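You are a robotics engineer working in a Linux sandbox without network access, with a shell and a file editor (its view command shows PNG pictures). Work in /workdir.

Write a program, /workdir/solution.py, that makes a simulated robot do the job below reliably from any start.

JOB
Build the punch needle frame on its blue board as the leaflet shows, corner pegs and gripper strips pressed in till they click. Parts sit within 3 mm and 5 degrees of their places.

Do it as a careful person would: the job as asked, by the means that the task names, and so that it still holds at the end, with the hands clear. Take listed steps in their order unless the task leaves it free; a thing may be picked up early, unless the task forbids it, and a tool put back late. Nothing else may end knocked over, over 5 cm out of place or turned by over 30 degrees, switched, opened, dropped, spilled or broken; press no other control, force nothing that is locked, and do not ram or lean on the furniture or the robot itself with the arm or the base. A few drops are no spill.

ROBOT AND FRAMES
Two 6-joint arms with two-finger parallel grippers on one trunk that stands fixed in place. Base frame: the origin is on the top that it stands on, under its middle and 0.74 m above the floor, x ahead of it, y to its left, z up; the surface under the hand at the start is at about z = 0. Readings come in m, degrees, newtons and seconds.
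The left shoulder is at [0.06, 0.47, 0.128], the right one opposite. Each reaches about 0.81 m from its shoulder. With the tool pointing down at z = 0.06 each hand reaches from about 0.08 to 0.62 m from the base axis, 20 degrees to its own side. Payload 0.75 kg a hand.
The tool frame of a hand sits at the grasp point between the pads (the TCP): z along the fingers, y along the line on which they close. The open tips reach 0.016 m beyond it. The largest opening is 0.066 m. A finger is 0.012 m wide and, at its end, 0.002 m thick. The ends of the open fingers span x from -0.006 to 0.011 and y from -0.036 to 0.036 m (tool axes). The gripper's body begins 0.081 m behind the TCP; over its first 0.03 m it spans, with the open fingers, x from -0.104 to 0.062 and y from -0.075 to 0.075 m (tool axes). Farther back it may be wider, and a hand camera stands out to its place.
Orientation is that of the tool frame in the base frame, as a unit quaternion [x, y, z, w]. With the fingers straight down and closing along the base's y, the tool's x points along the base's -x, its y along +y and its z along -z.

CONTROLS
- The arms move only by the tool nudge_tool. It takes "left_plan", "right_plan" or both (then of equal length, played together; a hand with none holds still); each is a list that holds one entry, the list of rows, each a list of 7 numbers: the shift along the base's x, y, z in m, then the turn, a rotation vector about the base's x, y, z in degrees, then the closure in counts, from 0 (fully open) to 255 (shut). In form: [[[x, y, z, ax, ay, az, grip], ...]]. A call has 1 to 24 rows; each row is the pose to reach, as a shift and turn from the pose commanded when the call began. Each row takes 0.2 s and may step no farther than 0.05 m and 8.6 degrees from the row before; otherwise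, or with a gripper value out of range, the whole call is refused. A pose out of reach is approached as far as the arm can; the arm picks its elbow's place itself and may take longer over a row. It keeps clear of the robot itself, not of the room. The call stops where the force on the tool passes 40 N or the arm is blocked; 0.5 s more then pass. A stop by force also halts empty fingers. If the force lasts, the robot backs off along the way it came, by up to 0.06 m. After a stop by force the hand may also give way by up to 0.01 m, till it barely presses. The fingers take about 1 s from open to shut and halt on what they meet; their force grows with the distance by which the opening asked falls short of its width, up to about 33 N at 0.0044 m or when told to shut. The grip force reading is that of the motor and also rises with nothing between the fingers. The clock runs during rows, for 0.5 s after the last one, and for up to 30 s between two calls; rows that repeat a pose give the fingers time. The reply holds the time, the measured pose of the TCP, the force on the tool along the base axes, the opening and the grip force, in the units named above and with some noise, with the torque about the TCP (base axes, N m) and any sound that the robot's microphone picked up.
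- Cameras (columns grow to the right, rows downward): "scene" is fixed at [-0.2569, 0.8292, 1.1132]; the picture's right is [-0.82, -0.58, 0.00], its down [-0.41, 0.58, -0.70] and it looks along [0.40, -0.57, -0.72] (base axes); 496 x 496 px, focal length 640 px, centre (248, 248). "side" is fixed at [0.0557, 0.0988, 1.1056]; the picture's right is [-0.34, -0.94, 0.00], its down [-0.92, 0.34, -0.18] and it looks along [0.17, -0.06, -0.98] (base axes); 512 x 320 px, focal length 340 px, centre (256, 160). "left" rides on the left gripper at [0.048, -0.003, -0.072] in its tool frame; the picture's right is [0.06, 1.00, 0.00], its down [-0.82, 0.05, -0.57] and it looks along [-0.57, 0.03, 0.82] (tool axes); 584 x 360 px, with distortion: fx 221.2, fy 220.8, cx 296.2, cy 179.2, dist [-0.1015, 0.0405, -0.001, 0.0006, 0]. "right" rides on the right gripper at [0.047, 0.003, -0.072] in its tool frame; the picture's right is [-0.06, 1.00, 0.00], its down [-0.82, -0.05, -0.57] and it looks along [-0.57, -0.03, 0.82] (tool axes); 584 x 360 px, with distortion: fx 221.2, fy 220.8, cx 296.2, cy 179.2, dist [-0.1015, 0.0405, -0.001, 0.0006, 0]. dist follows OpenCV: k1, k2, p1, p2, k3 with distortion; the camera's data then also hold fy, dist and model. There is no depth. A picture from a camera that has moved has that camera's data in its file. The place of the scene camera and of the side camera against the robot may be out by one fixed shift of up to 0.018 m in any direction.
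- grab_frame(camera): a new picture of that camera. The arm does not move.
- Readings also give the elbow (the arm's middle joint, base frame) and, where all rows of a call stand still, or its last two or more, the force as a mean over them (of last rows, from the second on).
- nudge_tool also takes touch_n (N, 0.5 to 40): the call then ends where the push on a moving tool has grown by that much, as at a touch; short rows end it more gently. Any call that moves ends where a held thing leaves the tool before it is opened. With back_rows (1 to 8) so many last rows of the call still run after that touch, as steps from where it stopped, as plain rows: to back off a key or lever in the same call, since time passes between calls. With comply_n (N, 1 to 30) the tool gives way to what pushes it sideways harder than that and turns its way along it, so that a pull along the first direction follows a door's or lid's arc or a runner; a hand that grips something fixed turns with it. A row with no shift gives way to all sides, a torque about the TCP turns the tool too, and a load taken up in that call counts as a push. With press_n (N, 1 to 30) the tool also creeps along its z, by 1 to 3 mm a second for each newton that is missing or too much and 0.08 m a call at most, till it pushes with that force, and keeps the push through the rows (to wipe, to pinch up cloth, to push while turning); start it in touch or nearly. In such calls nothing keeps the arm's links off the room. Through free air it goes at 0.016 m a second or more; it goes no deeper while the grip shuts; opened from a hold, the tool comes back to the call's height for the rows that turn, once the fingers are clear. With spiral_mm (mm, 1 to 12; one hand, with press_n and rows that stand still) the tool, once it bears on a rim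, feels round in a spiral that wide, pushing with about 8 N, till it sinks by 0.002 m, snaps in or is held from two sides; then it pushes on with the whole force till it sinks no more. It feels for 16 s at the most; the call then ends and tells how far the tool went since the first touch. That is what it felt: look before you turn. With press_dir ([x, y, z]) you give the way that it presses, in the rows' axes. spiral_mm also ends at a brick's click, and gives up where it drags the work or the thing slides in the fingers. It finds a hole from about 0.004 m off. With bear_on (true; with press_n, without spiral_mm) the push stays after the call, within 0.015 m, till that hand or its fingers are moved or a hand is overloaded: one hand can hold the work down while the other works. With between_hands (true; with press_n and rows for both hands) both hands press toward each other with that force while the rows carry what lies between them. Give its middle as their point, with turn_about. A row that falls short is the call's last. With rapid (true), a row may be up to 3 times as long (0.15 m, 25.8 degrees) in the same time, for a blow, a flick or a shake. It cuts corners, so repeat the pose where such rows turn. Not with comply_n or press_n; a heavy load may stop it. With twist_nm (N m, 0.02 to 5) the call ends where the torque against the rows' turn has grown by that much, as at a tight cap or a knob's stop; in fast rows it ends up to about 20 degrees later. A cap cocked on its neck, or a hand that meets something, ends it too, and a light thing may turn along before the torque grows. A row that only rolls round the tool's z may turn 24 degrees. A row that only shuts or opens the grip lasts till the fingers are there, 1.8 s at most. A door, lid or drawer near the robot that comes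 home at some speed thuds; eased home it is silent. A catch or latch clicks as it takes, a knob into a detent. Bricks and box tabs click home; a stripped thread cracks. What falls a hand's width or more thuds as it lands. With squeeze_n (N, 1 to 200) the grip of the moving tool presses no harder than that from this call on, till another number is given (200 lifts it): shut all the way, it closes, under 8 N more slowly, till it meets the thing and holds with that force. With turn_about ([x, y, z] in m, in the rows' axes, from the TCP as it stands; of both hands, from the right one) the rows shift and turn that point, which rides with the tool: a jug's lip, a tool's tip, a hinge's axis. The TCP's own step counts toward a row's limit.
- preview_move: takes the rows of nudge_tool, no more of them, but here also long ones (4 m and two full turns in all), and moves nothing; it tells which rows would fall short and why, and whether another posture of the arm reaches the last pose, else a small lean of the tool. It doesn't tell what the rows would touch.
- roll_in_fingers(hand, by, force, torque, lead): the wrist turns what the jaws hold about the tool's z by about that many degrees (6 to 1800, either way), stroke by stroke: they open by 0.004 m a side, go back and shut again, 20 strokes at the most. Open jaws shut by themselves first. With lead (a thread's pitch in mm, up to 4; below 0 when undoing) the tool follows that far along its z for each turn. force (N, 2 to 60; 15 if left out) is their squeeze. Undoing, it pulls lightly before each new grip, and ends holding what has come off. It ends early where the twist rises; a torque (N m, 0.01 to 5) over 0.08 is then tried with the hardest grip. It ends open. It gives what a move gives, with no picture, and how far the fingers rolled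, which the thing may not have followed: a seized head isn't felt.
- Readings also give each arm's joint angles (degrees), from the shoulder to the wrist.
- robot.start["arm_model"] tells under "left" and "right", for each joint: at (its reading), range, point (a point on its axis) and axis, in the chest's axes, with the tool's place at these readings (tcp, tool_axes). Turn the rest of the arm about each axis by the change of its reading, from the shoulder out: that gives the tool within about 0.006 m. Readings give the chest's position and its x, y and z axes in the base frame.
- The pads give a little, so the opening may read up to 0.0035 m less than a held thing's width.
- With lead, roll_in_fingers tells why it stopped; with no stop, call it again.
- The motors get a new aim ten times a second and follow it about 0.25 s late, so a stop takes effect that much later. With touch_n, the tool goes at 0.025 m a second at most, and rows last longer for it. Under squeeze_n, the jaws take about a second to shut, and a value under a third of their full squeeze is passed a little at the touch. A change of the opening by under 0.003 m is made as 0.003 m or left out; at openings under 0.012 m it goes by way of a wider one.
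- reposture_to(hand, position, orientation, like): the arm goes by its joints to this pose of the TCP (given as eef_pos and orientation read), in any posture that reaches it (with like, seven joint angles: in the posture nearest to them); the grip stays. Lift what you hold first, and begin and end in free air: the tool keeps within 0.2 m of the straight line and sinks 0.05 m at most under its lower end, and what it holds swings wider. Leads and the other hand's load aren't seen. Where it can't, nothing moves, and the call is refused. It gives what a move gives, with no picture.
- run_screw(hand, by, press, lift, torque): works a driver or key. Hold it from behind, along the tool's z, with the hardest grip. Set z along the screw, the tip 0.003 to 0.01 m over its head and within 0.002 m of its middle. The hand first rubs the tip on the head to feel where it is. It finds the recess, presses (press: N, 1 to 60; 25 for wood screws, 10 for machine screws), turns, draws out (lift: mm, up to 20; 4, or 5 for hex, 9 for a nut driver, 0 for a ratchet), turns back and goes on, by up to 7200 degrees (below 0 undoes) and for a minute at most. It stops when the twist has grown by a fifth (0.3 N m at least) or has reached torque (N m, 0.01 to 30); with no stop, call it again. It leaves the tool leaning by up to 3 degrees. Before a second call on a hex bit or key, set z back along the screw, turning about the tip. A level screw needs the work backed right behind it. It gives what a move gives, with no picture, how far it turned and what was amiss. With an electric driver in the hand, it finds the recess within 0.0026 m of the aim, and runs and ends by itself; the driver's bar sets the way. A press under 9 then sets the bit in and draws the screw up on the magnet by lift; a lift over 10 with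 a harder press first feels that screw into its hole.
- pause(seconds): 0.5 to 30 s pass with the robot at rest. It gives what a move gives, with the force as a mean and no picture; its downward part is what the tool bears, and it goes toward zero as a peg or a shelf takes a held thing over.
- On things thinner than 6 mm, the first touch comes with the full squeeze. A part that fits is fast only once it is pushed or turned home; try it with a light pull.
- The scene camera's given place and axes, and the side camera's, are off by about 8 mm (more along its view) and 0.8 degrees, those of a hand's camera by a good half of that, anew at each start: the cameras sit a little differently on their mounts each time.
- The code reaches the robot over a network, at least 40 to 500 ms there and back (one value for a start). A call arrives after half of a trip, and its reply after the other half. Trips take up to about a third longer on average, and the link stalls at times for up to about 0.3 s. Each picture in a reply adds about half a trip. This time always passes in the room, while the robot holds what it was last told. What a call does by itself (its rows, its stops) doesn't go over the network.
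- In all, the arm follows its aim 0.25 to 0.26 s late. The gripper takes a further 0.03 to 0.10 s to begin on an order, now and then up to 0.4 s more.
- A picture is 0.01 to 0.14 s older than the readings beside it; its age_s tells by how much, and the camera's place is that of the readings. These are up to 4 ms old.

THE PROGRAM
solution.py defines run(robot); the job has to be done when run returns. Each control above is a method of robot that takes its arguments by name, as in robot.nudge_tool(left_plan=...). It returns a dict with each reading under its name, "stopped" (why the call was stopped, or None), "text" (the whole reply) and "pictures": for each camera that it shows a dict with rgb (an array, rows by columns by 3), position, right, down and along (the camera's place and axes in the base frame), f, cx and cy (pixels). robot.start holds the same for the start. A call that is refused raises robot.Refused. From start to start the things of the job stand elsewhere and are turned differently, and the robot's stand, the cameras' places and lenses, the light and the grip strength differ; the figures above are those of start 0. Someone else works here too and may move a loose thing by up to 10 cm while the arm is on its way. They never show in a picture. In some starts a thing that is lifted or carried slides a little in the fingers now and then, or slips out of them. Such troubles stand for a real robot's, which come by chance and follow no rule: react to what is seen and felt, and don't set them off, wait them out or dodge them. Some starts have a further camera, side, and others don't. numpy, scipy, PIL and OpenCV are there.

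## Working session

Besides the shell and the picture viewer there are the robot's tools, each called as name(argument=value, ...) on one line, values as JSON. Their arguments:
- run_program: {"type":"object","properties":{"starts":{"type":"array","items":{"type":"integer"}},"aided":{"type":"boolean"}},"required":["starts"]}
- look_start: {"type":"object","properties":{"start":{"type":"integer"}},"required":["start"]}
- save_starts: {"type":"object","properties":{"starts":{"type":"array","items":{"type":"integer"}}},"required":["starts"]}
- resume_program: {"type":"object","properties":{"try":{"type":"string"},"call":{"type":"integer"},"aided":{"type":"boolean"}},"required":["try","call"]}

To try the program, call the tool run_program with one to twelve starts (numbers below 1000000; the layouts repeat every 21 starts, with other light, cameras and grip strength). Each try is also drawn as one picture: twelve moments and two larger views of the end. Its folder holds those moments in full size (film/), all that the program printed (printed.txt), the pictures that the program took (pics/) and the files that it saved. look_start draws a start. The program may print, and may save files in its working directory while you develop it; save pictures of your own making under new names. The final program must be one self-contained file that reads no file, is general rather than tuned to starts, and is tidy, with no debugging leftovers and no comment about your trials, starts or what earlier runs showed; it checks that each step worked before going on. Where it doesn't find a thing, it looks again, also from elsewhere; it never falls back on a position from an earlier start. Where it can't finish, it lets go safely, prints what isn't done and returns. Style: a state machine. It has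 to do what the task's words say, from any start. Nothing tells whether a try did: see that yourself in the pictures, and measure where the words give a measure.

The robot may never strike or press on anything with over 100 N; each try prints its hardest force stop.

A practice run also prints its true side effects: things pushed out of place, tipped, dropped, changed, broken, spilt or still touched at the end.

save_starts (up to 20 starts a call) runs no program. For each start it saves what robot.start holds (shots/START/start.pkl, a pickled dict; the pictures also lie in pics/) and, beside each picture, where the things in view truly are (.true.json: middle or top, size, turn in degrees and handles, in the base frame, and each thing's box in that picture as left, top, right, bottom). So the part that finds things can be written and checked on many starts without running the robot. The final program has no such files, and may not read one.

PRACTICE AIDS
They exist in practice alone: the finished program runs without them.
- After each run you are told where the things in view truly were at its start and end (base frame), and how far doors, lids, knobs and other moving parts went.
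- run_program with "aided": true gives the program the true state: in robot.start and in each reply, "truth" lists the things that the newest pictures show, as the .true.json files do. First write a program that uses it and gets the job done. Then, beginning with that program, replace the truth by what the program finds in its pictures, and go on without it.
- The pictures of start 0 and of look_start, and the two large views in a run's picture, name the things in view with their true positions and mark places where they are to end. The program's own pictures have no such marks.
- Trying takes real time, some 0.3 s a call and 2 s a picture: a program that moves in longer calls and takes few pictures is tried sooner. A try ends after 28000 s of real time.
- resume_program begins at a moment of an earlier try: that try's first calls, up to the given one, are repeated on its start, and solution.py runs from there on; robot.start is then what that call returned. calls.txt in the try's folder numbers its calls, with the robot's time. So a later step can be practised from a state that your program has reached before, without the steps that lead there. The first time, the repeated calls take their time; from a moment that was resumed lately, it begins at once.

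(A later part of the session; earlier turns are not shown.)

```bash
cd /workdir && ls && wc -l src/*.py dev/*.py && cat build.sh && cat src/a_math.py src/b_shapes.py
```

```text
__pycache__
build.sh
cal
dev
exp
mont.py
pics
resume.txt
runs
sheet.py
shots
solution.py
src
start0
tr.py
v
    85 src/a_math.py
   199 src/b_shapes.py
   161 src/c_arm.py
   260 src/d_vision.py
   311 src/e_world.py
   210 src/f_find.py
   274 src/g_plan.py
   226 src/h_hand.py
   148 src/i_frame.py
   105 src/j_tactics.py
   415 src/k_job.py
    30 dev/e1.py
    22 dev/e2.py
    54 dev/e3.py
    10 dev/e4.py
    11 dev/e5.py
    19 dev/e6.py
    28 dev/e_survey.py
     6 dev/ed.py
    22 dev/layouts.py
    16 dev/lk.py
    52 dev/log.py
    51 dev/main.py
    50 dev/plansim.py
   156 dev/q.py
    17 dev/q2.py
    20 dev/s.py
    42 dev/t1.py
     7 dev/t10.py
     5 dev/t11.py
    25 dev/t12.py
    27 dev/t13.py
    10 dev/t14.py
     4 dev/t15.py
    43 dev/t16.py
    68 dev/t2.py
    12 dev/t3.py
    16 dev/t4.py
    15 dev/t5.py
    34 dev/t6.py
    13 dev/t7.py
    18 dev/t8.py
    11 dev/t9.py
    16 dev/tv.py
    45 dev/util.py
    28 dev/x.py
  3397 total
#!/bin/bash
# build.sh files... -> solution.py
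cd /workdir; cat "$@" > solution.py; python3 -c "import ast;ast.parse(open('solution.py').read())" && wc -l solution.py
import itertools
from dataclasses import dataclass, field, replace
from functools import partial

import cv2
import numpy as np
from scipy.spatial.transform import Rotation

cv2.setNumThreads(1)

# ------------------------------------------------------------------ poses

X, Y, Z = np.eye(3)
DOWN = np.diag([-1.0, 1.0, -1.0])
DEG = np.pi / 180
norm = np.linalg.norm


def unit(v):
    return v / np.maximum(norm(v, axis=-1, keepdims=True), 1e-12)


def skew(v):
    return np.array([[0, -v[2], v[1]], [v[2], 0, -v[0]], [-v[1], v[0], 0]])


def turn(rotvec):
    return cv2.Rodrigues(np.asarray(rotvec, float).reshape(3, 1))[0]


def turn_of(R):
    return Rotation.from_matrix(R).as_rotvec()


def swing(a, b):
    """The shortest turn that takes the unit vector a to b, as a rotation vector."""
    axis = np.cross(a, b)
    return unit(axis) * np.arctan2(norm(axis), a @ b)


def pose(p=(0, 0, 0), R=np.eye(3)):
    T = np.eye(4)
    T[:3, :3], T[:3, 3] = R, p
    return T


def flat(x, y, z, yaw):
    return pose((x, y, z), turn(Z * yaw))


def heading(T):
    return np.arctan2(T[1, 0], T[0, 0])


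def levelled(T):
    return flat(*T[:3, 3], heading(T))


def inverse(T):
    return pose(-T[:3, :3].T @ T[:3, 3], T[:3, :3].T)


def carry(T, points):
    return np.asarray(points) @ T[:3, :3].T + T[:3, 3]


def shifted(T, shift):
    return pose(T[:3, 3] + shift, T[:3, :3])


def nudged(T, step):
    """T after a shift (step[:3]) and a turn about its own origin (step[3:])."""
    return pose(T[:3, 3] + step[:3], turn(step[3:]) @ T[:3, :3])


def step_between(A, B):
    return np.r_[B[:3, 3] - A[:3, 3], turn_of(B[:3, :3] @ A[:3, :3].T)]


def twists(point, R=np.eye(3)):
    """Maps a shift and a turn about `point`, in the axes R, to a twist about the origin."""
    out = np.zeros((6, 6))
    out[:3, :3] = out[3:, 3:] = R
    out[:3, 3:] = skew(point) @ R
    return out

# ------------------------------------------------------------------ shapes

FELT, WOOD, ORANGE, RED, GREEN, BROWN, ROBOT, OTHER = range(8)

BOARD_TOP = 0.008
FELT_HALF = np.array([0.1408, 0.4262])
BOARD_HALF = np.array([0.145, 0.43])
RACK_CENTRE, RACK_HALF, RACK_PITCH = np.array([-0.013, -0.3855, 0.0195]), np.array([0.1073, 0.015, 0.0115]), 0.058
BAR_WIDTH, BAR_HEIGHT, NOTCH_WIDTH, HOLE_RADIUS = 0.030, 0.024, 0.0308, 0.0042
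LONG_NOTCH, SHORT_NOTCH = 0.100, 0.080
GROOVE_WIDTH, GROOVE_DEPTH = 0.0155, 0.004
STRIP_WIDTH, STRIP_HEIGHT, PIN_PITCH = 0.014, 0.012, 0.0035
HEAD_RADIUS, HEAD_LENGTH, SHANK_RADIUS, SHANK_LENGTH = 0.009, 0.014, 0.004, 0.021
SITE_HALF = np.array([0.13, 0.11])
FINGER_TIP = np.array([0.0035, 0.0, 0.0155])
SAMPLE_STEP = 0.002


class Shape:
    """Points on a thing's edges, each with its tangent and the normals of the two faces that meet there,
    and the boxes that the thing fills."""

    def __init__(self, stuff):
        self.stuff = stuff
        self.samples, self.boxes = [], []

    def edge(self, a, b, first, second, outline=True, stuff=None):
        a, b = np.array(a, float), np.array(b, float)
        count = max(2, round(norm(b - a) / SAMPLE_STEP))
        for i in range(count):
            self.samples.append((a + (b - a) * (i + 0.5) / count, unit(b - a), first, second, outline,
                                 self.stuff if stuff is None else stuff, i - count // 2, norm(b - a) / count))

    def ring(self, centre, radius, first, facing, outline, count=16):
        for i in range(count):
            out = turn(Z * 2 * np.pi * i / count) @ X
            self.samples.append((centre + radius * out, np.cross(Z, out), first, facing * out, outline,
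                                 self.stuff, i, 4 * np.pi * radius / count))

    def prism(self, profile, width, centre=(0, 0, 0), stuff=None):
        """A profile in x and z, anticlockwise, drawn out along y."""
        corners = np.array([(x, 0, z) for x, z in profile]) + centre
        ends = np.roll(corners, -1, axis=0)
        normals = np.cross(Y, unit(ends - corners))
        for a, b, normal, earlier in zip(corners, ends, normals, np.roll(normals, 1, axis=0)):
            for side in (Y, -Y):
                self.edge(a + side * width / 2, b + side * width / 2, normal, side, stuff=stuff)
            self.edge(a - Y * width / 2, a + Y * width / 2, normal, earlier, np.cross(normal, earlier)[1] > 0, stuff)

    def block(self, half, centre=(0, 0, 0), stuff=None):
        x, y, z = half
        self.prism([(-x, -z), (x, -z), (x, z), (-x, z)], 2 * y, centre, stuff)
        self.boxes.append(np.r_[np.subtract(centre, half), np.add(centre, half)])

    def done(self, low, high):
        (self.point, self.tangent, self.first, self.second,
         self.outline, self.stuffs, self.rank, self.spacing) = map(np.array, zip(*self.samples))
        self.boxes, self.low, self.high = np.array(self.boxes), np.array(low), np.array(high)
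        self.corners = np.array(list(itertools.product(*zip(low, high))))
        return self

    def seen_from(self, eye):
        """The edge points, their tangents and their outward directions, and which of them face the eye
        and lie on the outline."""
        sight = unit(eye - self.point)
        a, b = (sight * self.first).sum(1), (sight * self.second).sum(1)
        outline = self.outline & (a * b <= 0)
        shown = (np.maximum(a, b) > 0) & (outline | (np.minimum(abs(a), abs(b)) > 0.15))
        return self.point, self.tangent, self.first + self.second, shown, outline

    def hides(self, points, eye, margin):
        ray = eye - points
        ray[abs(ray) < 1e-9] = 1e-9
        a = (self.boxes[:, :3] - margin - points[:, None]) / ray[:, None]
        b = (self.boxes[:, 3:] + margin - points[:, None]) / ray[:, None]
        enter, leave = np.minimum(a, b).max(2), np.maximum(a, b).min(2)
        return ((leave > np.maximum(enter, 0)) & (enter < 1)).any(1)

    def distance(self, points):
        """From each point to the thing, below zero inside it."""
        gap = np.maximum(self.boxes[:, :3] - points[:, None], points[:, None] - self.boxes[:, 3:])
        return (norm(np.maximum(gap, 0), axis=2) + np.minimum(gap.max(2), 0)).min(1)


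class PegShape(Shape):
    """A peg along z, head up, with its origin under the head."""

    PROFILE = ((HEAD_LENGTH, 0.0063), (HEAD_LENGTH - 0.003, HEAD_RADIUS), (0.001, HEAD_RADIUS), (0, 0.008),
               (0, SHANK_RADIUS), (0.001 - SHANK_LENGTH, SHANK_RADIUS), (-SHANK_LENGTH, 0.003))

    def __init__(self):
        super().__init__(BROWN)
        slopes = [np.array([0.0, 1.0])] + [unit(np.array([z0 - z1, r1 - r0]))
                                           for (z0, r0), (z1, r1) in zip(self.PROFILE, self.PROFILE[1:])] + [np.array([0.0, -1.0])]
        self.flanks = []
        for i, (z, radius) in enumerate(self.PROFILE):
            if i != 4:
                count = 28 if radius > 0.005 else 14
                for k in range(count):
                    out = turn(Z * 2 * np.pi * k / count) @ X
                    first, second = (s[0] * out + s[1] * Z for s in slopes[i:i + 2])
                    self.samples.append((z * Z + radius * out, np.cross(Z, out), first, second, True, BROWN, k, 0.004))
        self.rims = len(self.samples)
        for top, bottom, radius in ((HEAD_LENGTH - 0.004, 0.002, HEAD_RADIUS), (-0.002, 0.002 - SHANK_LENGTH, SHANK_RADIUS)):
            for side in (1, -1):
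                for k, z in enumerate(np.arange(bottom, top + 1e-4, 0.002)):
                    self.samples.append((z * Z, Z, X, X, True, BROWN, k, 0.004))
                    self.flanks.append(side * radius)
        self.flanks = np.array(self.flanks)
        self.cylinders = ((0.0005, HEAD_LENGTH - 0.0005, HEAD_RADIUS), (0.0005 - SHANK_LENGTH, 0.001, SHANK_RADIUS))
        self.done((-HEAD_RADIUS, -HEAD_RADIUS, -SHANK_LENGTH), (HEAD_RADIUS, HEAD_RADIUS, HEAD_LENGTH))

    def seen_from(self, eye):
        point, tangent, outward, shown, outline = super().seen_from(eye)
        point, toward = point.copy(), unit(eye * [1, 1, 0])
        lean = np.minimum(abs(self.flanks) / max(norm(eye[:2]), 1e-6), 1)
        out = np.outer(lean, toward) + np.outer(np.sign(self.flanks) * np.sqrt(1 - lean ** 2), np.cross(Z, toward))
        point[self.rims:] += out * abs(self.flanks)[:, None]
        outward[self.rims:], outline[self.rims:] = out, lean < 0.9
        return point, tangent, outward, outline | (shown & (point[:, 2] == HEAD_LENGTH) & (toward @ eye < eye[2])), outline

    def hides(self, points, eye, margin):
        ray, hit = eye - points, np.zeros(len(points), bool)
        for bottom, top, radius in self.cylinders:
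            ends = np.sort((np.array([bottom - margin, top + margin]) - points[:, 2:]) / (ray[:, 2:] + 1e-12), axis=1)
            enter, leave = np.maximum(ends[:, 0], 0), np.minimum(ends[:, 1], 1)
            nearest = -(points[:, :2] * ray[:, :2]).sum(1) / ((ray[:, :2] ** 2).sum(1) + 1e-12)
            at = points + np.clip(nearest, enter, leave)[:, None] * ray
            hit |= (enter < leave) & (norm(at[:, :2], axis=1) < radius + margin)
        return hit

    def distance(self, points):
        gaps = [np.c_[norm(points[:, :2], axis=1) - radius, np.maximum(bottom - points[:, 2], points[:, 2] - top)]
                for bottom, top, radius in self.cylinders]
        return np.min([norm(np.maximum(g, 0), axis=1) + np.minimum(g.max(1), 0) for g in gaps], axis=0)


def bar_shape(stuff, length, notch, notches_up, groove):
    shape = Shape(stuff)
    end, w, h = length / 2, BAR_WIDTH / 2, BAR_HEIGHT / 2
    a, b = notch - NOTCH_WIDTH / 2, notch + NOTCH_WIDTH / 2
    profile = [(-end, -h), (end, -h), (end, h), (b, h), (b, 0), (a, 0), (a, h), (-a, h), (-a, 0), (-b, 0), (-b, h), (-end, h)]
    shape.prism(profile if notches_up else [(-x, -z) for x, z in profile], BAR_WIDTH)
    x, y, floor = groove / 2, GROOVE_WIDTH / 2, h - GROOVE_DEPTH
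    low, high = (-h, 0) if notches_up else (0, h)
    boxes = [(-a, -w, -h, a, w, floor)]
    for s in (1, -1):
        shape.edge((-x, s * y, h), (x, s * y, h), Z, -s * Y, False)
        shape.edge((s * x, -y, h), (s * x, y, h), Z, -s * X, False)
        shape.ring(np.array([s * notch, 0, high]), HOLE_RADIUS, Z, -1, False)
        boxes += [(-a, s * y, floor, a, s * w, h), (s * x, -w, floor, s * a, w, h),
                  (s * a, -w, low, s * b, w, high), (s * b, -w, -h, s * end, w, h)]
    shape.boxes = [np.r_[np.minimum(box[:3], box[3:]), np.maximum(box[:3], box[3:])] for box in boxes]
    return shape.done((-end, -w, -h), (end, w, h))


def strip_shape(stuff, length):
    shape, half = Shape(stuff), np.array([length, STRIP_WIDTH, STRIP_HEIGHT]) / 2
    shape.block(half)
    return shape.done(-half, half)


def board_shape():
    shape = Shape(WOOD)
    x, y = FELT_HALF
    for s in (1, -1):
        shape.edge((-x, s * y, BOARD_TOP), (x, s * y, BOARD_TOP), Z + s * Y / 99, -Z + s * Y / 99, stuff=FELT)
        shape.edge((s * x, -y, BOARD_TOP), (s * x, y, BOARD_TOP), Z + s * X / 99, -Z + s * X / 99, stuff=FELT)
    shape.block(RACK_HALF, RACK_CENTRE)
    for i in range(4):
        shape.ring(RACK_CENTRE + ((i - 1.5) * RACK_PITCH, 0, RACK_HALF[2]), 0.0046, Z, -1, False)
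    return shape.done((*-BOARD_HALF, 0), (*BOARD_HALF, RACK_CENTRE[2] + RACK_HALF[2]))


def finger_lines(width, side):
    """One finger's edges in the tool frame: far inner root, far tip, near tip, outer tip and outer shoulder."""
    far, near = np.array([-0.0014, width / 2, 0.0155]), np.array([0.0084, width / 2, 0.0155])
    outer = near + 0.002 * Y
    return np.array([far + 0.085 * np.array([-0.367, 0.103, -1]), far, near, outer,
                     outer + 0.036 * np.array([0.2, 0.438, -1])]) * [1, side, 1]


def finger_shape(width):
    shape = Shape(ROBOT)
    for side in (1, -1):
        root, far, near, outer, shoulder = finger_lines(width, side)
        for a, b, span, out in ((far, root, (0.05, 0.65), -side * Y), (far, near, (0.15, 0.85), -side * Y),
                                (outer, shoulder, (0.06, 0.72), X + Z)):
            shape.edge(a + (b - a) * span[0], a + (b - a) * span[1], out / 99 + Z, out / 99 - Z)
    shape.boxes = np.zeros((0, 6))
    return shape.done((-0.03, -0.05, -0.05), (0.02, 0.05, 0.02))


SHAPES = {"board": board_shape(), "peg": PegShape(),
          "long bar": bar_shape(WOOD, 0.26, LONG_NOTCH, True, 0.1515),
          "short bar": bar_shape(ORANGE, 0.22, SHORT_NOTCH, False, 0.1113),
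          "long strip": strip_shape(RED, 0.15), "short strip": strip_shape(GREEN, 0.11)}
KIT = {"long bar": 2, "short bar": 2, "long strip": 2, "short strip": 2, "peg": 4}
```

```bash
cd /workdir && cat src/c_arm.py src/d_vision.py
```

```text
# ------------------------------------------------------------------ arms

FULL_OPENING = 0.066
JOINT_LOW = np.array([-170, -85, 18, -110, 14, -168]) * DEG
JOINT_HIGH = np.array([170, 78, 155, 110, 122, 168]) * DEG
LINK_WEIGHTS = (7.8, 4.9, 3.9, 5.9)
SHOULDER = np.eye(6)[1]
PLAY, PLAY_PER_NM = np.array([0.18, 0.42, 0.37, 0.13, 0.22, 0.2]) * DEG, 0.094 * DEG * SHOULDER
SAG_PER_NM = np.array([0, 0.195, 0.11, 1.3, 0.9, 0]) * DEG
STIFFNESS = np.array([80, 250, 290, 45, 60, 25])


class Setback(Exception):
    """A step went otherwise than planned."""


def joint_margin(q):
    """How far a posture is from the nearest joint limit."""
    return np.minimum(q - JOINT_LOW, JOINT_HIGH - q).min()


class Chain:
    """Waist, shoulder, elbow and a ball wrist; all angles are zero with the arm straight up."""

    def __init__(self, model, chest):
        point = np.array(model["point"]) + chest
        self.shoulder = point[1]
        self.upper = norm(point[3] - point[1])
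        self.fore = norm(point[5] - point[3])
        self.hand = norm(model["tcp"] + chest - point[5])

    def forward(self, q):
        """The tool's pose, and a point on and the direction of each joint's axis."""
        R, p = np.eye(3), self.shoulder
        points, axes = [], []
        for angle, axis, length in zip(q, (Z, Y, Y, Z, Y, Z), (0, self.upper, self.fore, 0, 0, self.hand)):
            points.append(p)
            axes.append(R @ axis)
            R = R @ turn(axis * angle)
            p = p + R[:, 2] * length
        return pose(p, R), np.array(points), np.array(axes)

    def inverse(self, T):
        w = T[:3, 3] - self.hand * T[:3, 2] - self.shoulder
        a, b = self.upper, self.fore
        elbow = np.arccos(np.clip((w @ w - a * a - b * b) / (2 * a * b), -1, 1))
        waist = np.arctan2(w[1], w[0])
        lift = np.arctan2(norm(w[:2]), w[2]) - np.arctan2(b * np.sin(elbow), a + b * np.cos(elbow))
        R = (turn(Z * waist) @ turn(Y * (lift + elbow))).T @ T[:3, :3]
        return np.array([waist, lift, elbow, np.arctan2(R[1, 2], R[0, 2]),
                         np.arccos(np.clip(R[2, 2], -1, 1)), np.arctan2(R[2, 1], -R[2, 0])])

    def gravity(self, q):
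        T, p, axes = self.forward(q)
        centres = np.array([(p[1] + p[2]) / 2, (p[2] + p[3]) / 2, p[4], (p[4] + T[:3, 3]) / 2])
        torque = np.zeros(6)
        for joint, first in ((1, 0), (2, 1), (3, 3), (4, 3)):
            lever = np.dot(LINK_WEIGHTS[first:], centres[first:] - p[joint])
            torque[joint] = lever[0] * axes[joint, 1] - lever[1] * axes[joint, 0]
        return torque


class Arm:
    """Moves one arm in the terms of its own readings, making up for the friction in its joints."""

    def __init__(self, robot, name):
        self.robot, self.name = robot, name
        start = robot.start
        self.chain = Chain(start["arm_model"][name], np.array(start["chest position"]))
        self.grip = self.clicks = 0
        self.read(start)
        self.command, self.way, self.extra_play = self.q, np.zeros(6), np.zeros(6)

    def read(self, reply):
        self.reply = reply
        self.clicks += "snap" in reply.get("heard", "") or "click" in reply.get("heard", "")
        R = Rotation.from_quat(reply[self.name + "_orientation"]).as_matrix()
        self.T = pose(reply[self.name + "_eef_pos"], R)
        self.q = self.chain.inverse(self.T)
        self.width = reply[self.name + "_grip_width"]
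        self.force = np.array(reply.get(self.name + "_mean force", reply[self.name + "_ft_force"]))

    def play(self, q):
        """By how much each joint's command must lead before the joint moves."""
        return PLAY + self.extra_play + PLAY_PER_NM * abs(self.chain.gravity(q))

    def steps_to(self, commands):
        """The shifts and turns from the present command to others, with the arm's sag made up for."""
        origin, *aims = (self.chain.forward(q - SAG_PER_NM * self.chain.gravity(q))[0] for q in (self.command, *commands))
        return [step_between(origin, aim) for aim in aims]

    def send(self, steps, **options):
        """Plays shifts and turns from the present command; false if the arm was stopped or fell short."""
        rows = [[*map(float, s[:3]), *map(float, s[3:] / DEG), int(self.grip)] for s in steps]
        try:
            self.read(self.robot.nudge_tool(**{self.name + "_plan": [rows]}, **options))
        except self.robot.Refused as refusal:
            raise Setback(f"a move of the {self.name} arm was refused") from refusal
        if self.reply["stopped"] or "out of reach" in self.reply["text"]:
            self.command, self.way = self.q + SHOULDER * self.play(self.q), SHOULDER
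            return False
        return True

    def rest(self, seconds=0.5):
        self.read(self.robot.pause(seconds=seconds))

    def follow(self, postures):
        """Runs through the postures. Each joint's command leads by its play, which is learnt where it turns back."""
        before = last = self.q
        commands, way, command = [], self.way, self.command
        for q in postures:
            moving = abs(q - last) > 0.03 * DEG
            way = np.where(moving, np.sign(q - last), way)
            command = np.where(moving, q + way * self.play(q), command)
            last = np.where(moving, q, last)
            commands.append(command)
        if not self.send(self.steps_to(commands + commands[-1:])):
            return False
        went = np.clip(way * (self.q - before) / DEG, 0, 1)
        turned_back = (way * self.way < 0) & (abs(last - before) > 0.8 * DEG) & (abs(last - before).max() < 20 * DEG)
        learnt = 0.1 * turned_back * np.clip(way * (last - self.q), -PLAY, PLAY)
        self.extra_play = np.clip(self.extra_play + learnt, -PLAY / 2, PLAY)
        play = self.play(self.q)
        lead = (1 - went) * np.clip(command - self.q, -2 * play, 2 * play) + went * way * play
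        self.command, self.way = self.q + lead, way
        return True

    def lead_to(self, command, way):
        """Moves the command, whether the arm can follow it or not."""
        steps = self.steps_to(np.linspace(self.command, command, 5)[1:])
        self.command, self.way = command, way
        return self.send(steps)

    def lean(self, angle):
        """Lowers the shoulder's command alone."""
        return self.lead_to(self.command + angle * SHOULDER, np.where(SHOULDER, 1, self.way))

    def between(self, a, b, stride=0.03):
        """Postures from a to b with all joints turning evenly, a row's step apart at most."""
        poses = [self.chain.forward(q)[0] for q in np.linspace(a, b, 7)]
        steps = np.array([step_between(A, B) for A, B in zip(poses, poses[1:])])
        count = int(6 * max(norm(steps[:, :3], axis=1).max() / stride, norm(steps[:, 3:], axis=1).max() / (5.5 * DEG))) + 1
        return list(np.linspace(a, b, count + 1)[1:])

    def line(self, start, goal, stride):
        """Postures along a short straight way between two poses."""
        step = step_between(start, goal)
        count = int(max(norm(step[:3]) / stride, norm(step[3:]) / (4 * DEG))) + 1
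        return [self.chain.inverse(nudged(start, step * (i + 1) / count)) for i in range(count)]

    def run(self, postures):
        """Runs through any number of postures; false if the arm was stopped or fell short."""
        for part in np.array_split(postures, len(postures) // 22 + 1):
            if not self.follow(part) or abs(self.q - part[-1]).max() > 4 * DEG:
                return False
        return True

    def set_opening(self, width):
        self.grip = round(255 * (1 - np.clip(width / FULL_OPENING, 0, 1)))
        self.send([np.zeros(6)] * 2)

# ------------------------------------------------------------------ pictures


def lookup(image, pixels):
    pixels = pixels.astype(np.float32)
    return cv2.remap(image, pixels[..., 0], pixels[..., 1], cv2.INTER_LINEAR, borderMode=cv2.BORDER_REPLICATE)


class Picture:
    """One frame of a hand camera, with the joint angles and the opening that it was taken at."""

    def __init__(self, frame, hand, q, width):
        self.hand, self.q, self.width = hand, q, width
        self.focal = np.array([frame["f"], frame.get("fy", frame["f"])])
        self.centre = np.array([frame["cx"], frame["cy"]])
        self.dist = np.array(frame.get("dist", np.zeros(5)))
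        self.rgb = frame["rgb"]
        self.size = np.array(self.rgb.shape[1::-1])
        self.tone = cv2.GaussianBlur(np.sqrt(self.rgb.astype(np.float32) + 4), (0, 0), 0.6)
        self.chances = self.room = self.camera = None
        self.matches = {}

    def project(self, points):
        """Pixels of points in the camera's frame."""
        xy = points[..., :2] / np.maximum(points[..., 2:], 1e-4)
        k1, k2, p1, p2, k3 = self.dist
        x, y = xy[..., 0], xy[..., 1]
        r2 = np.minimum(x * x + y * y, 5)
        skewed = np.stack([2 * p1 * x * y + p2 * (r2 + 2 * x * x), p1 * (r2 + 2 * y * y) + 2 * p2 * x * y], -1)
        return (xy * (1 + r2 * (k1 + r2 * (k2 + r2 * k3)))[..., None] + skewed) * self.focal + self.centre

    def mask_fingers(self, mount):
        """Notes for each pixel how far it is from the fingers and from the picture's border."""
        free = np.ones(self.rgb.shape[:2], np.uint8)
        for side in (1, -1):
            corners = finger_lines(self.width, side)
            corners = np.vstack([corners, corners[-1] + side * 0.12 * Y])
            pixels = self.project(carry(inverse(mount), np.linspace(corners[:-1], corners[1:], 8, axis=1).reshape(-1, 3)))
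            pixels = np.vstack([pixels, (pixels[-1, 0], 900), (pixels[0, 0], 900)])
            cv2.fillPoly(free, [pixels.round().astype(np.int32)], 0)
        free[[0, -1]] = free[:, [0, -1]] = 0
        self.room = cv2.distanceTransform(free, cv2.DIST_L2, 3)

    def room_at(self, points):
        """The room round the pixels of points in the camera's frame; zero where they don't show."""
        pixels = np.clip(self.project(points), 0, self.size - 1).round().astype(int)
        ahead = (points[..., 2] > 0.02) & (norm(points[..., :2], axis=-1) < 2.1 * points[..., 2])
        return self.room[pixels[..., 1], pixels[..., 0]] * ahead

    def ribbing(self, shape, T):
        """How strongly the face of a strip that lies toward T's z is ribbed by pins; zero where it doesn't show."""
        along, across = np.meshgrid(np.arange(-100, 100) * 0.0005, np.arange(-10, 11) * 0.0005)
        local = carry(inverse(self.camera) @ T, np.dstack([along, across, np.full_like(along, STRIP_WIDTH / 2)]))
        pixels = self.project(local)
        shown = (self.room_at(local) > 3) & (lookup(self.chances[shape.stuff], pixels) > 60)
        window = np.hanning(200) * cv2.blur(shown.astype(float), (21, 1)) ** 2 * (self.room_at(local) > 3)
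        if unit(carry(inverse(T), self.camera[:3, 3]) - Z * STRIP_WIDTH / 2)[2] < 0.35 or window.mean() < 0.1:
            return 0.0
        tone = lookup(self.tone, pixels).mean(2)
        waves = np.exp(2j * np.pi * np.outer(along[0], np.linspace(0.93, 1.07, 7) / PIN_PITCH))
        power = abs((tone / cv2.blur(tone, (21, 1)) - 1) * window @ waves) ** 2
        return np.median(np.sqrt(power.reshape(3, 7, -1).mean(1).max(1))) / window.sum(1).mean()


class Palette:
    """Tells the materials by their colours, taken against the felt's so that a camera's tint drops out.

    A colour is its log brightness, log red over green and log blue over green. Each row gives a material,
    a weight, a mean colour and the lower triangle of the root of its covariance."""

    SHADES = (
        (FELT, 0.25, (-0.31, 0.04, -0.03), (0.174, 0.001, 0.040, 0.003, -0.018, 0.028)),
        (FELT, 1.75, (0.01, 0.01, 0.00), (0.124, 0.003, 0.032, 0.001, -0.014, 0.017)),
        (WOOD, 0.15, (0.15, 0.58, -0.75), (0.239, -0.019, 0.037, 0.042, -0.044, 0.047)),
        (WOOD, 1.64, (0.64, 0.50, -0.65), (0.133, -0.018, 0.030, 0.029, -0.033, 0.035)),
        (WOOD, 0.21, (0.24, 0.49, -0.62), (0.186, -0.008, 0.038, 0.001, -0.054, 0.032)),
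        (ORANGE, 0.32, (-0.05, 0.80, -0.89), (0.314, -0.025, 0.037, 0.013, -0.056, 0.097)),
        (ORANGE, 0.68, (0.30, 0.72, -0.67), (0.200, -0.064, 0.048, 0.083, -0.094, 0.059)),
        (RED, 0.10, (-0.40, 1.36, -0.32), (0.207, -0.041, 0.083, 0.035, -0.052, 0.068)),
        (RED, 0.90, (0.05, 1.23, -0.32), (0.122, -0.051, 0.067, 0.009, -0.011, 0.022)),
        (GREEN, 0.12, (-0.24, 0.04, -0.96), (0.176, -0.006, 0.034, 0.018, -0.024, 0.068)),
        (GREEN, 0.88, (0.10, 0.09, -0.85), (0.126, 0.002, 0.021, 0.014, 0.035, 0.064)),
        (BROWN, 0.22, (-0.19, 0.53, -0.46), (0.371, -0.047, 0.095, 0.040, -0.153, 0.061)),
        (BROWN, 0.78, (-0.02, 0.56, -0.45), (0.233, -0.012, 0.055, 0.011, -0.072, 0.035)),
        (ROBOT, 0.60, (-0.82, 0.36, -0.32), (0.208, -0.032, 0.036, 0.040, -0.024, 0.043)),
        (ROBOT, 0.40, (-0.38, 0.28, -0.23), (0.219, -0.009, 0.028, 0.002, -0.027, 0.036)),
        (OTHER, 1.26, (0.00, 0.59, -0.68), (0.150, -0.018, 0.029, 0.056, -0.083, 0.052)),
        (OTHER, 0.24, (0.25, 0.47, -0.41), (0.199, -0.034, 0.041, 0.061, -0.058, 0.048)),
        (OTHER, 1.00, (0.77, 0.32, -0.33), (0.270, -0.024, 0.029, 0.035, -0.027, 0.025)),
        (OTHER, 0.30, (0.27, 0.53, -1.11), (0.217, -0.022, 0.023, 0.024, -0.043, 0.097)),
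    )
    AXES = np.array([[1 / 3, 1 / 3, 1 / 3], [1, -1, 0], [0, -1, 1]], np.float32)
    LOW, STEP, CELLS = np.array([-1.6, -0.3, -1.5]), np.array([0.1, 0.02, 0.02]), (30, 100, 90)

    def __init__(self):
        colours = self.LOW + self.STEP * np.indices(self.CELLS).reshape(3, -1).T
        density = np.zeros((OTHER + 1, len(colours)))
        density[OTHER] = 1.0
        for stuff, weight, mean, triangle in self.SHADES:
            root = np.zeros((3, 3))
            root[np.tril_indices(3)] = triangle
            squares = (((colours - mean) @ np.linalg.inv(root).T) ** 2).sum(1)
            density[stuff] += weight / np.linalg.det(root) * (1 + squares / 9) ** -6
        self.table = (255 * density / density.sum(0)).astype(np.uint8)
        self.felts = {}

    def classify(self, picture):
        colour = np.log(cv2.GaussianBlur(picture.rgb.astype(np.float32), (0, 0), 0.7) + 6) @ self.AXES.T
        sample = colour[::3, ::3].reshape(-1, 3)
        blue = sample[(sample[:, 2] - sample[:, 1] > 0.18) & (sample[:, 0] > 3.4)]
        felts = self.felts.setdefault(picture.hand, [])
        if len(blue) > 1000 and len(felts) < 15:
            felts.append(np.median(blue, axis=0))
        felt = np.median(felts, axis=0) if felts else np.array([4.3, -0.22, 0.19])
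        cell = np.clip((colour - (felt + self.LOW - self.STEP / 2)) / self.STEP, 0, np.array(self.CELLS) - 1).astype(np.int32)
        picture.chances = self.table[:OTHER, np.ravel_multi_index(np.moveaxis(cell, 2, 0), self.CELLS)]


@dataclass
class Match:
    """How a shape fits a picture: the step to its best pose, what the edges tell about it, and how well they agree."""
    step: np.ndarray
    information: np.ndarray
    count: int
    edges: float
    fill: float
    pixels: np.ndarray
    agrees: np.ndarray

    @property
    def quality(self):
        return self.edges * min(1.0, self.fill / 0.6)


class Outline:
    """The edge points of one shape that a camera can see."""

    def __init__(self, picture, camera, shape, T, screens, own=False):
        self.picture, self.to_camera, self.T = picture, inverse(camera), T
        eye = carry(inverse(T), camera[:3, 3])
        point, tangent, outward, shown, outline = shape.seen_from(eye)
        local = carry(self.to_camera @ T, point)
        skip = np.ceil(3.5 * norm(local, axis=1) / picture.focal[0] / shape.spacing).astype(int)
        keep = shown & (shape.rank % skip == 0) & (local[:, 2] < 0.5)
        facing = keep.sum()
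        if own:
            pixels = picture.project(local)
            keep, outline = (pixels > 6).all(1) & (pixels < picture.size - 6).all(1), np.ones(len(point), bool)
        else:
            keep &= picture.room_at(local) > 3
            keep[keep] = ~shape.hides(point[keep], eye, -2e-4)
        for other, pose_of_other, margin in screens:
            into = inverse(pose_of_other)
            keep[keep] = ~other.hides(carry(into @ T, point[keep]), carry(into, camera[:3, 3]), margin)
        self.point, self.tangent, self.outward = point[keep], tangent[keep], outward[keep]
        self.outline, self.stuff = outline[keep], shape.stuffs[keep]
        self.count = int(keep.sum())
        self.scant = self.count < min(45, 0.3 * facing)
        crosswise = abs(self.tangent[:, np.argmax(shape.high - shape.low)]) < 0.7
        self.weight = np.where(crosswise, np.clip(0.5 * (~crosswise).sum() / max(crosswise.sum(), 1), 1, 4), 1.0)

    def place(self, step):
        """Pixels, outward normals, and how far each pixel moves along its normal with the shape's step."""
        T = nudged(self.T, step)
        M = self.to_camera @ T
        local = carry(M, self.point)
        moved = self.picture.project(local + 1e-5 * np.r_[np.zeros((1, 3)), self.to_camera[:3, :3].T][:, None])
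        pixels, slope = moved[0], np.moveaxis(moved[1:] - moved[0], 0, 2) / 1e-5
        along = unit(np.einsum("nij,nj->ni", slope, self.tangent @ T[:3, :3].T))
        normal = np.c_[-along[:, 1], along[:, 0]]
        pull = np.einsum("ni,nij->nj", normal, slope)
        sign = np.where((pull * (self.outward @ T[:3, :3].T)).sum(1) < 0, -1.0, 1.0)[:, None]
        pull *= sign
        return pixels, normal * sign, np.c_[pull, np.cross(self.point @ T[:3, :3].T, pull)]

    def scan(self, pixels, normal, reach):
        """The strength of edges along each normal, in steps of half a pixel."""
        offsets = np.arange(-reach - 0.5, reach + 0.6, 0.5)
        tone = lookup(self.picture.tone, pixels[:, None] + normal[:, None] * offsets[:, None])
        return norm(tone[:, 2:] - tone[:, :-2], axis=2)

    def likeness(self, pixels, normal, offsets, stuffs):
        """How much the pixels along each normal look like that point's stuff."""
        out = np.zeros((self.count, len(offsets)), np.float32)
        for stuff in np.unique(stuffs):
            mine = stuffs == stuff
            out[mine] = lookup(self.picture.chances[stuff], pixels[mine, None] + normal[mine, None] * offsets[:, None])
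        return out / 255

    def sway(self, cover):
        """By how many pixels the edges may be off."""
        slope = self.place(np.zeros(6))[2]
        return np.percentile(np.sqrt(np.einsum("ni,ij,nj->n", slope, cover, slope)), 90)

    def search(self, step, cover, rng):
        """The likeliest step, found by drawing from the covariance and scoring edges and colours."""
        pixels, normal, slope = self.place(step)
        reach = int(np.clip(3 * self.sway(cover), 2, 45))
        side = int(np.clip(reach / 2, 2, 8))
        inside = np.cumsum(self.likeness(pixels, normal, np.arange(-reach - side, reach + side + 0.1, 0.5), self.stuff), axis=1)
        contrast = (2 * inside[:, 2 * side:-2 * side] - inside[:, :-4 * side] - inside[:, 4 * side:]) / (2 * side)
        strength = self.scan(pixels, normal, reach)
        peaks = strength >= cv2.dilate(strength, np.ones((1, 3)))
        peaks = (peaks * strength / (strength + 0.5)).astype(np.float32)
        root = np.linalg.cholesky(cover + 1e-14 * np.eye(6))
        start = np.linalg.solve(root, step)
        mean, scale, rows = start, np.eye(6), np.arange(self.count)
        for blur in (max(reach / 6, 1), max(reach / 14, 0.8), 0.7, 0.5):
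            ridge = cv2.GaussianBlur(peaks, (8 * int(blur + 1) + 1, 1), 2 * blur) * np.sqrt(2 * np.pi) * 2 * min(blur, 1.5)
            score = (np.minimum(ridge, 1) * 0.6 + contrast * self.outline[:, None]) * self.weight[:, None] / self.weight.sum()
            tries = mean + np.r_[np.zeros((1, 6)), rng.standard_normal((199, 6))] @ scale.T
            column = np.rint(2 * ((tries - start) @ (slope @ root).T + reach)).astype(int)
            gain = (score[rows, np.clip(column, 0, 4 * reach)] * (abs(column - 2 * reach) <= 2 * reach)).sum(1)
            best = tries[np.argsort(0.006 * (tries ** 2).sum(1) - gain)[:14]]
            mean, scale = best[0], np.linalg.cholesky(np.cov(best.T) + 0.08 * scale @ scale.T)
        return root @ mean, reach

    def fit(self, cover, rng):
        """The best of as many searches as the doubt about the pose calls for."""
        matches = []
        while True:
            step, reach = self.search(np.zeros(6), cover, rng)
            if reach > 10:
                step = self.search(step, cover / 4, rng)[0]
            matches.append(self.refine(step, cover))
            best = max(matches, key=lambda m: m.quality - 0.002 * m.step @ np.linalg.solve(cover, m.step))
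            if len(matches) >= (reach // 12 + 1 if best.quality > 0.9 else reach // 3):
                return best

    def refine(self, step, cover):
        """Draws the shape onto the nearest edges. Blur may make the whole outline a little wider or narrower."""
        rows, swell = np.arange(self.count), 0.0
        depths = np.array([-1.5, -2.5, -3.5])
        pixels, normal, _ = self.place(step)
        veiled = self.likeness(pixels, normal, depths, np.full(self.count, ROBOT)).min(1) > 0.6
        trust = self.weight * ((self.stuff == ROBOT) | ~veiled)
        for reach, tolerance in ((3, 1.2), (2.5, 0.7), (2, 0.5), (2, 0.4)):
            pixels, normal, slope = self.place(step)
            strength = self.scan(pixels, normal, reach)
            offsets = np.arange(-reach, reach + 0.1, 0.5)[1:-1]
            left, middle, right = strength[:, :-2], strength[:, 1:-1], strength[:, 2:]
            merit = (middle >= left) * (middle > right) * middle * np.exp(-(offsets / reach) ** 2)
            k = merit.argmax(1)
            left, middle, right = left[rows, k], middle[rows, k], right[rows, k]
            found = merit[rows, k] > 0.2
            gap = np.where(found, offsets[k] + 0.25 * (left - right) / np.minimum(left - 2 * middle + right, -1e-6), 0)
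            miss = gap - swell * self.outline
            weight = found * trust * middle / (middle + 0.5) / (1 + (miss / tolerance) ** 2)
            weight *= min(1, 30 / max(weight.sum(), 1)) / 0.4 ** 2
            target, rim = gap + slope @ step, weight * self.outline
            coupling, firmness = slope.T @ rim, rim.sum() + 1 / 0.25 ** 2
            information = slope.T @ (slope * weight[:, None]) - np.outer(coupling, coupling) / firmness
            pull = slope.T @ (weight * target) - coupling * (rim @ target) / firmness
            step = cover @ np.linalg.solve(np.eye(6) + information @ cover, pull)
            swell = rim @ (target - slope @ step) / firmness
        agrees = found & (abs(miss) < 0.9)
        share, rim = trust * np.where(self.outline, 1, 0.4) + 1e-9, trust * self.outline + 1e-9
        inner = self.likeness(pixels, normal, depths, self.stuff).max(1)
        return Match(step, information, int((trust > 0).sum()), share @ agrees / share.sum(), rim @ inner / rim.sum(), pixels, agrees)
```

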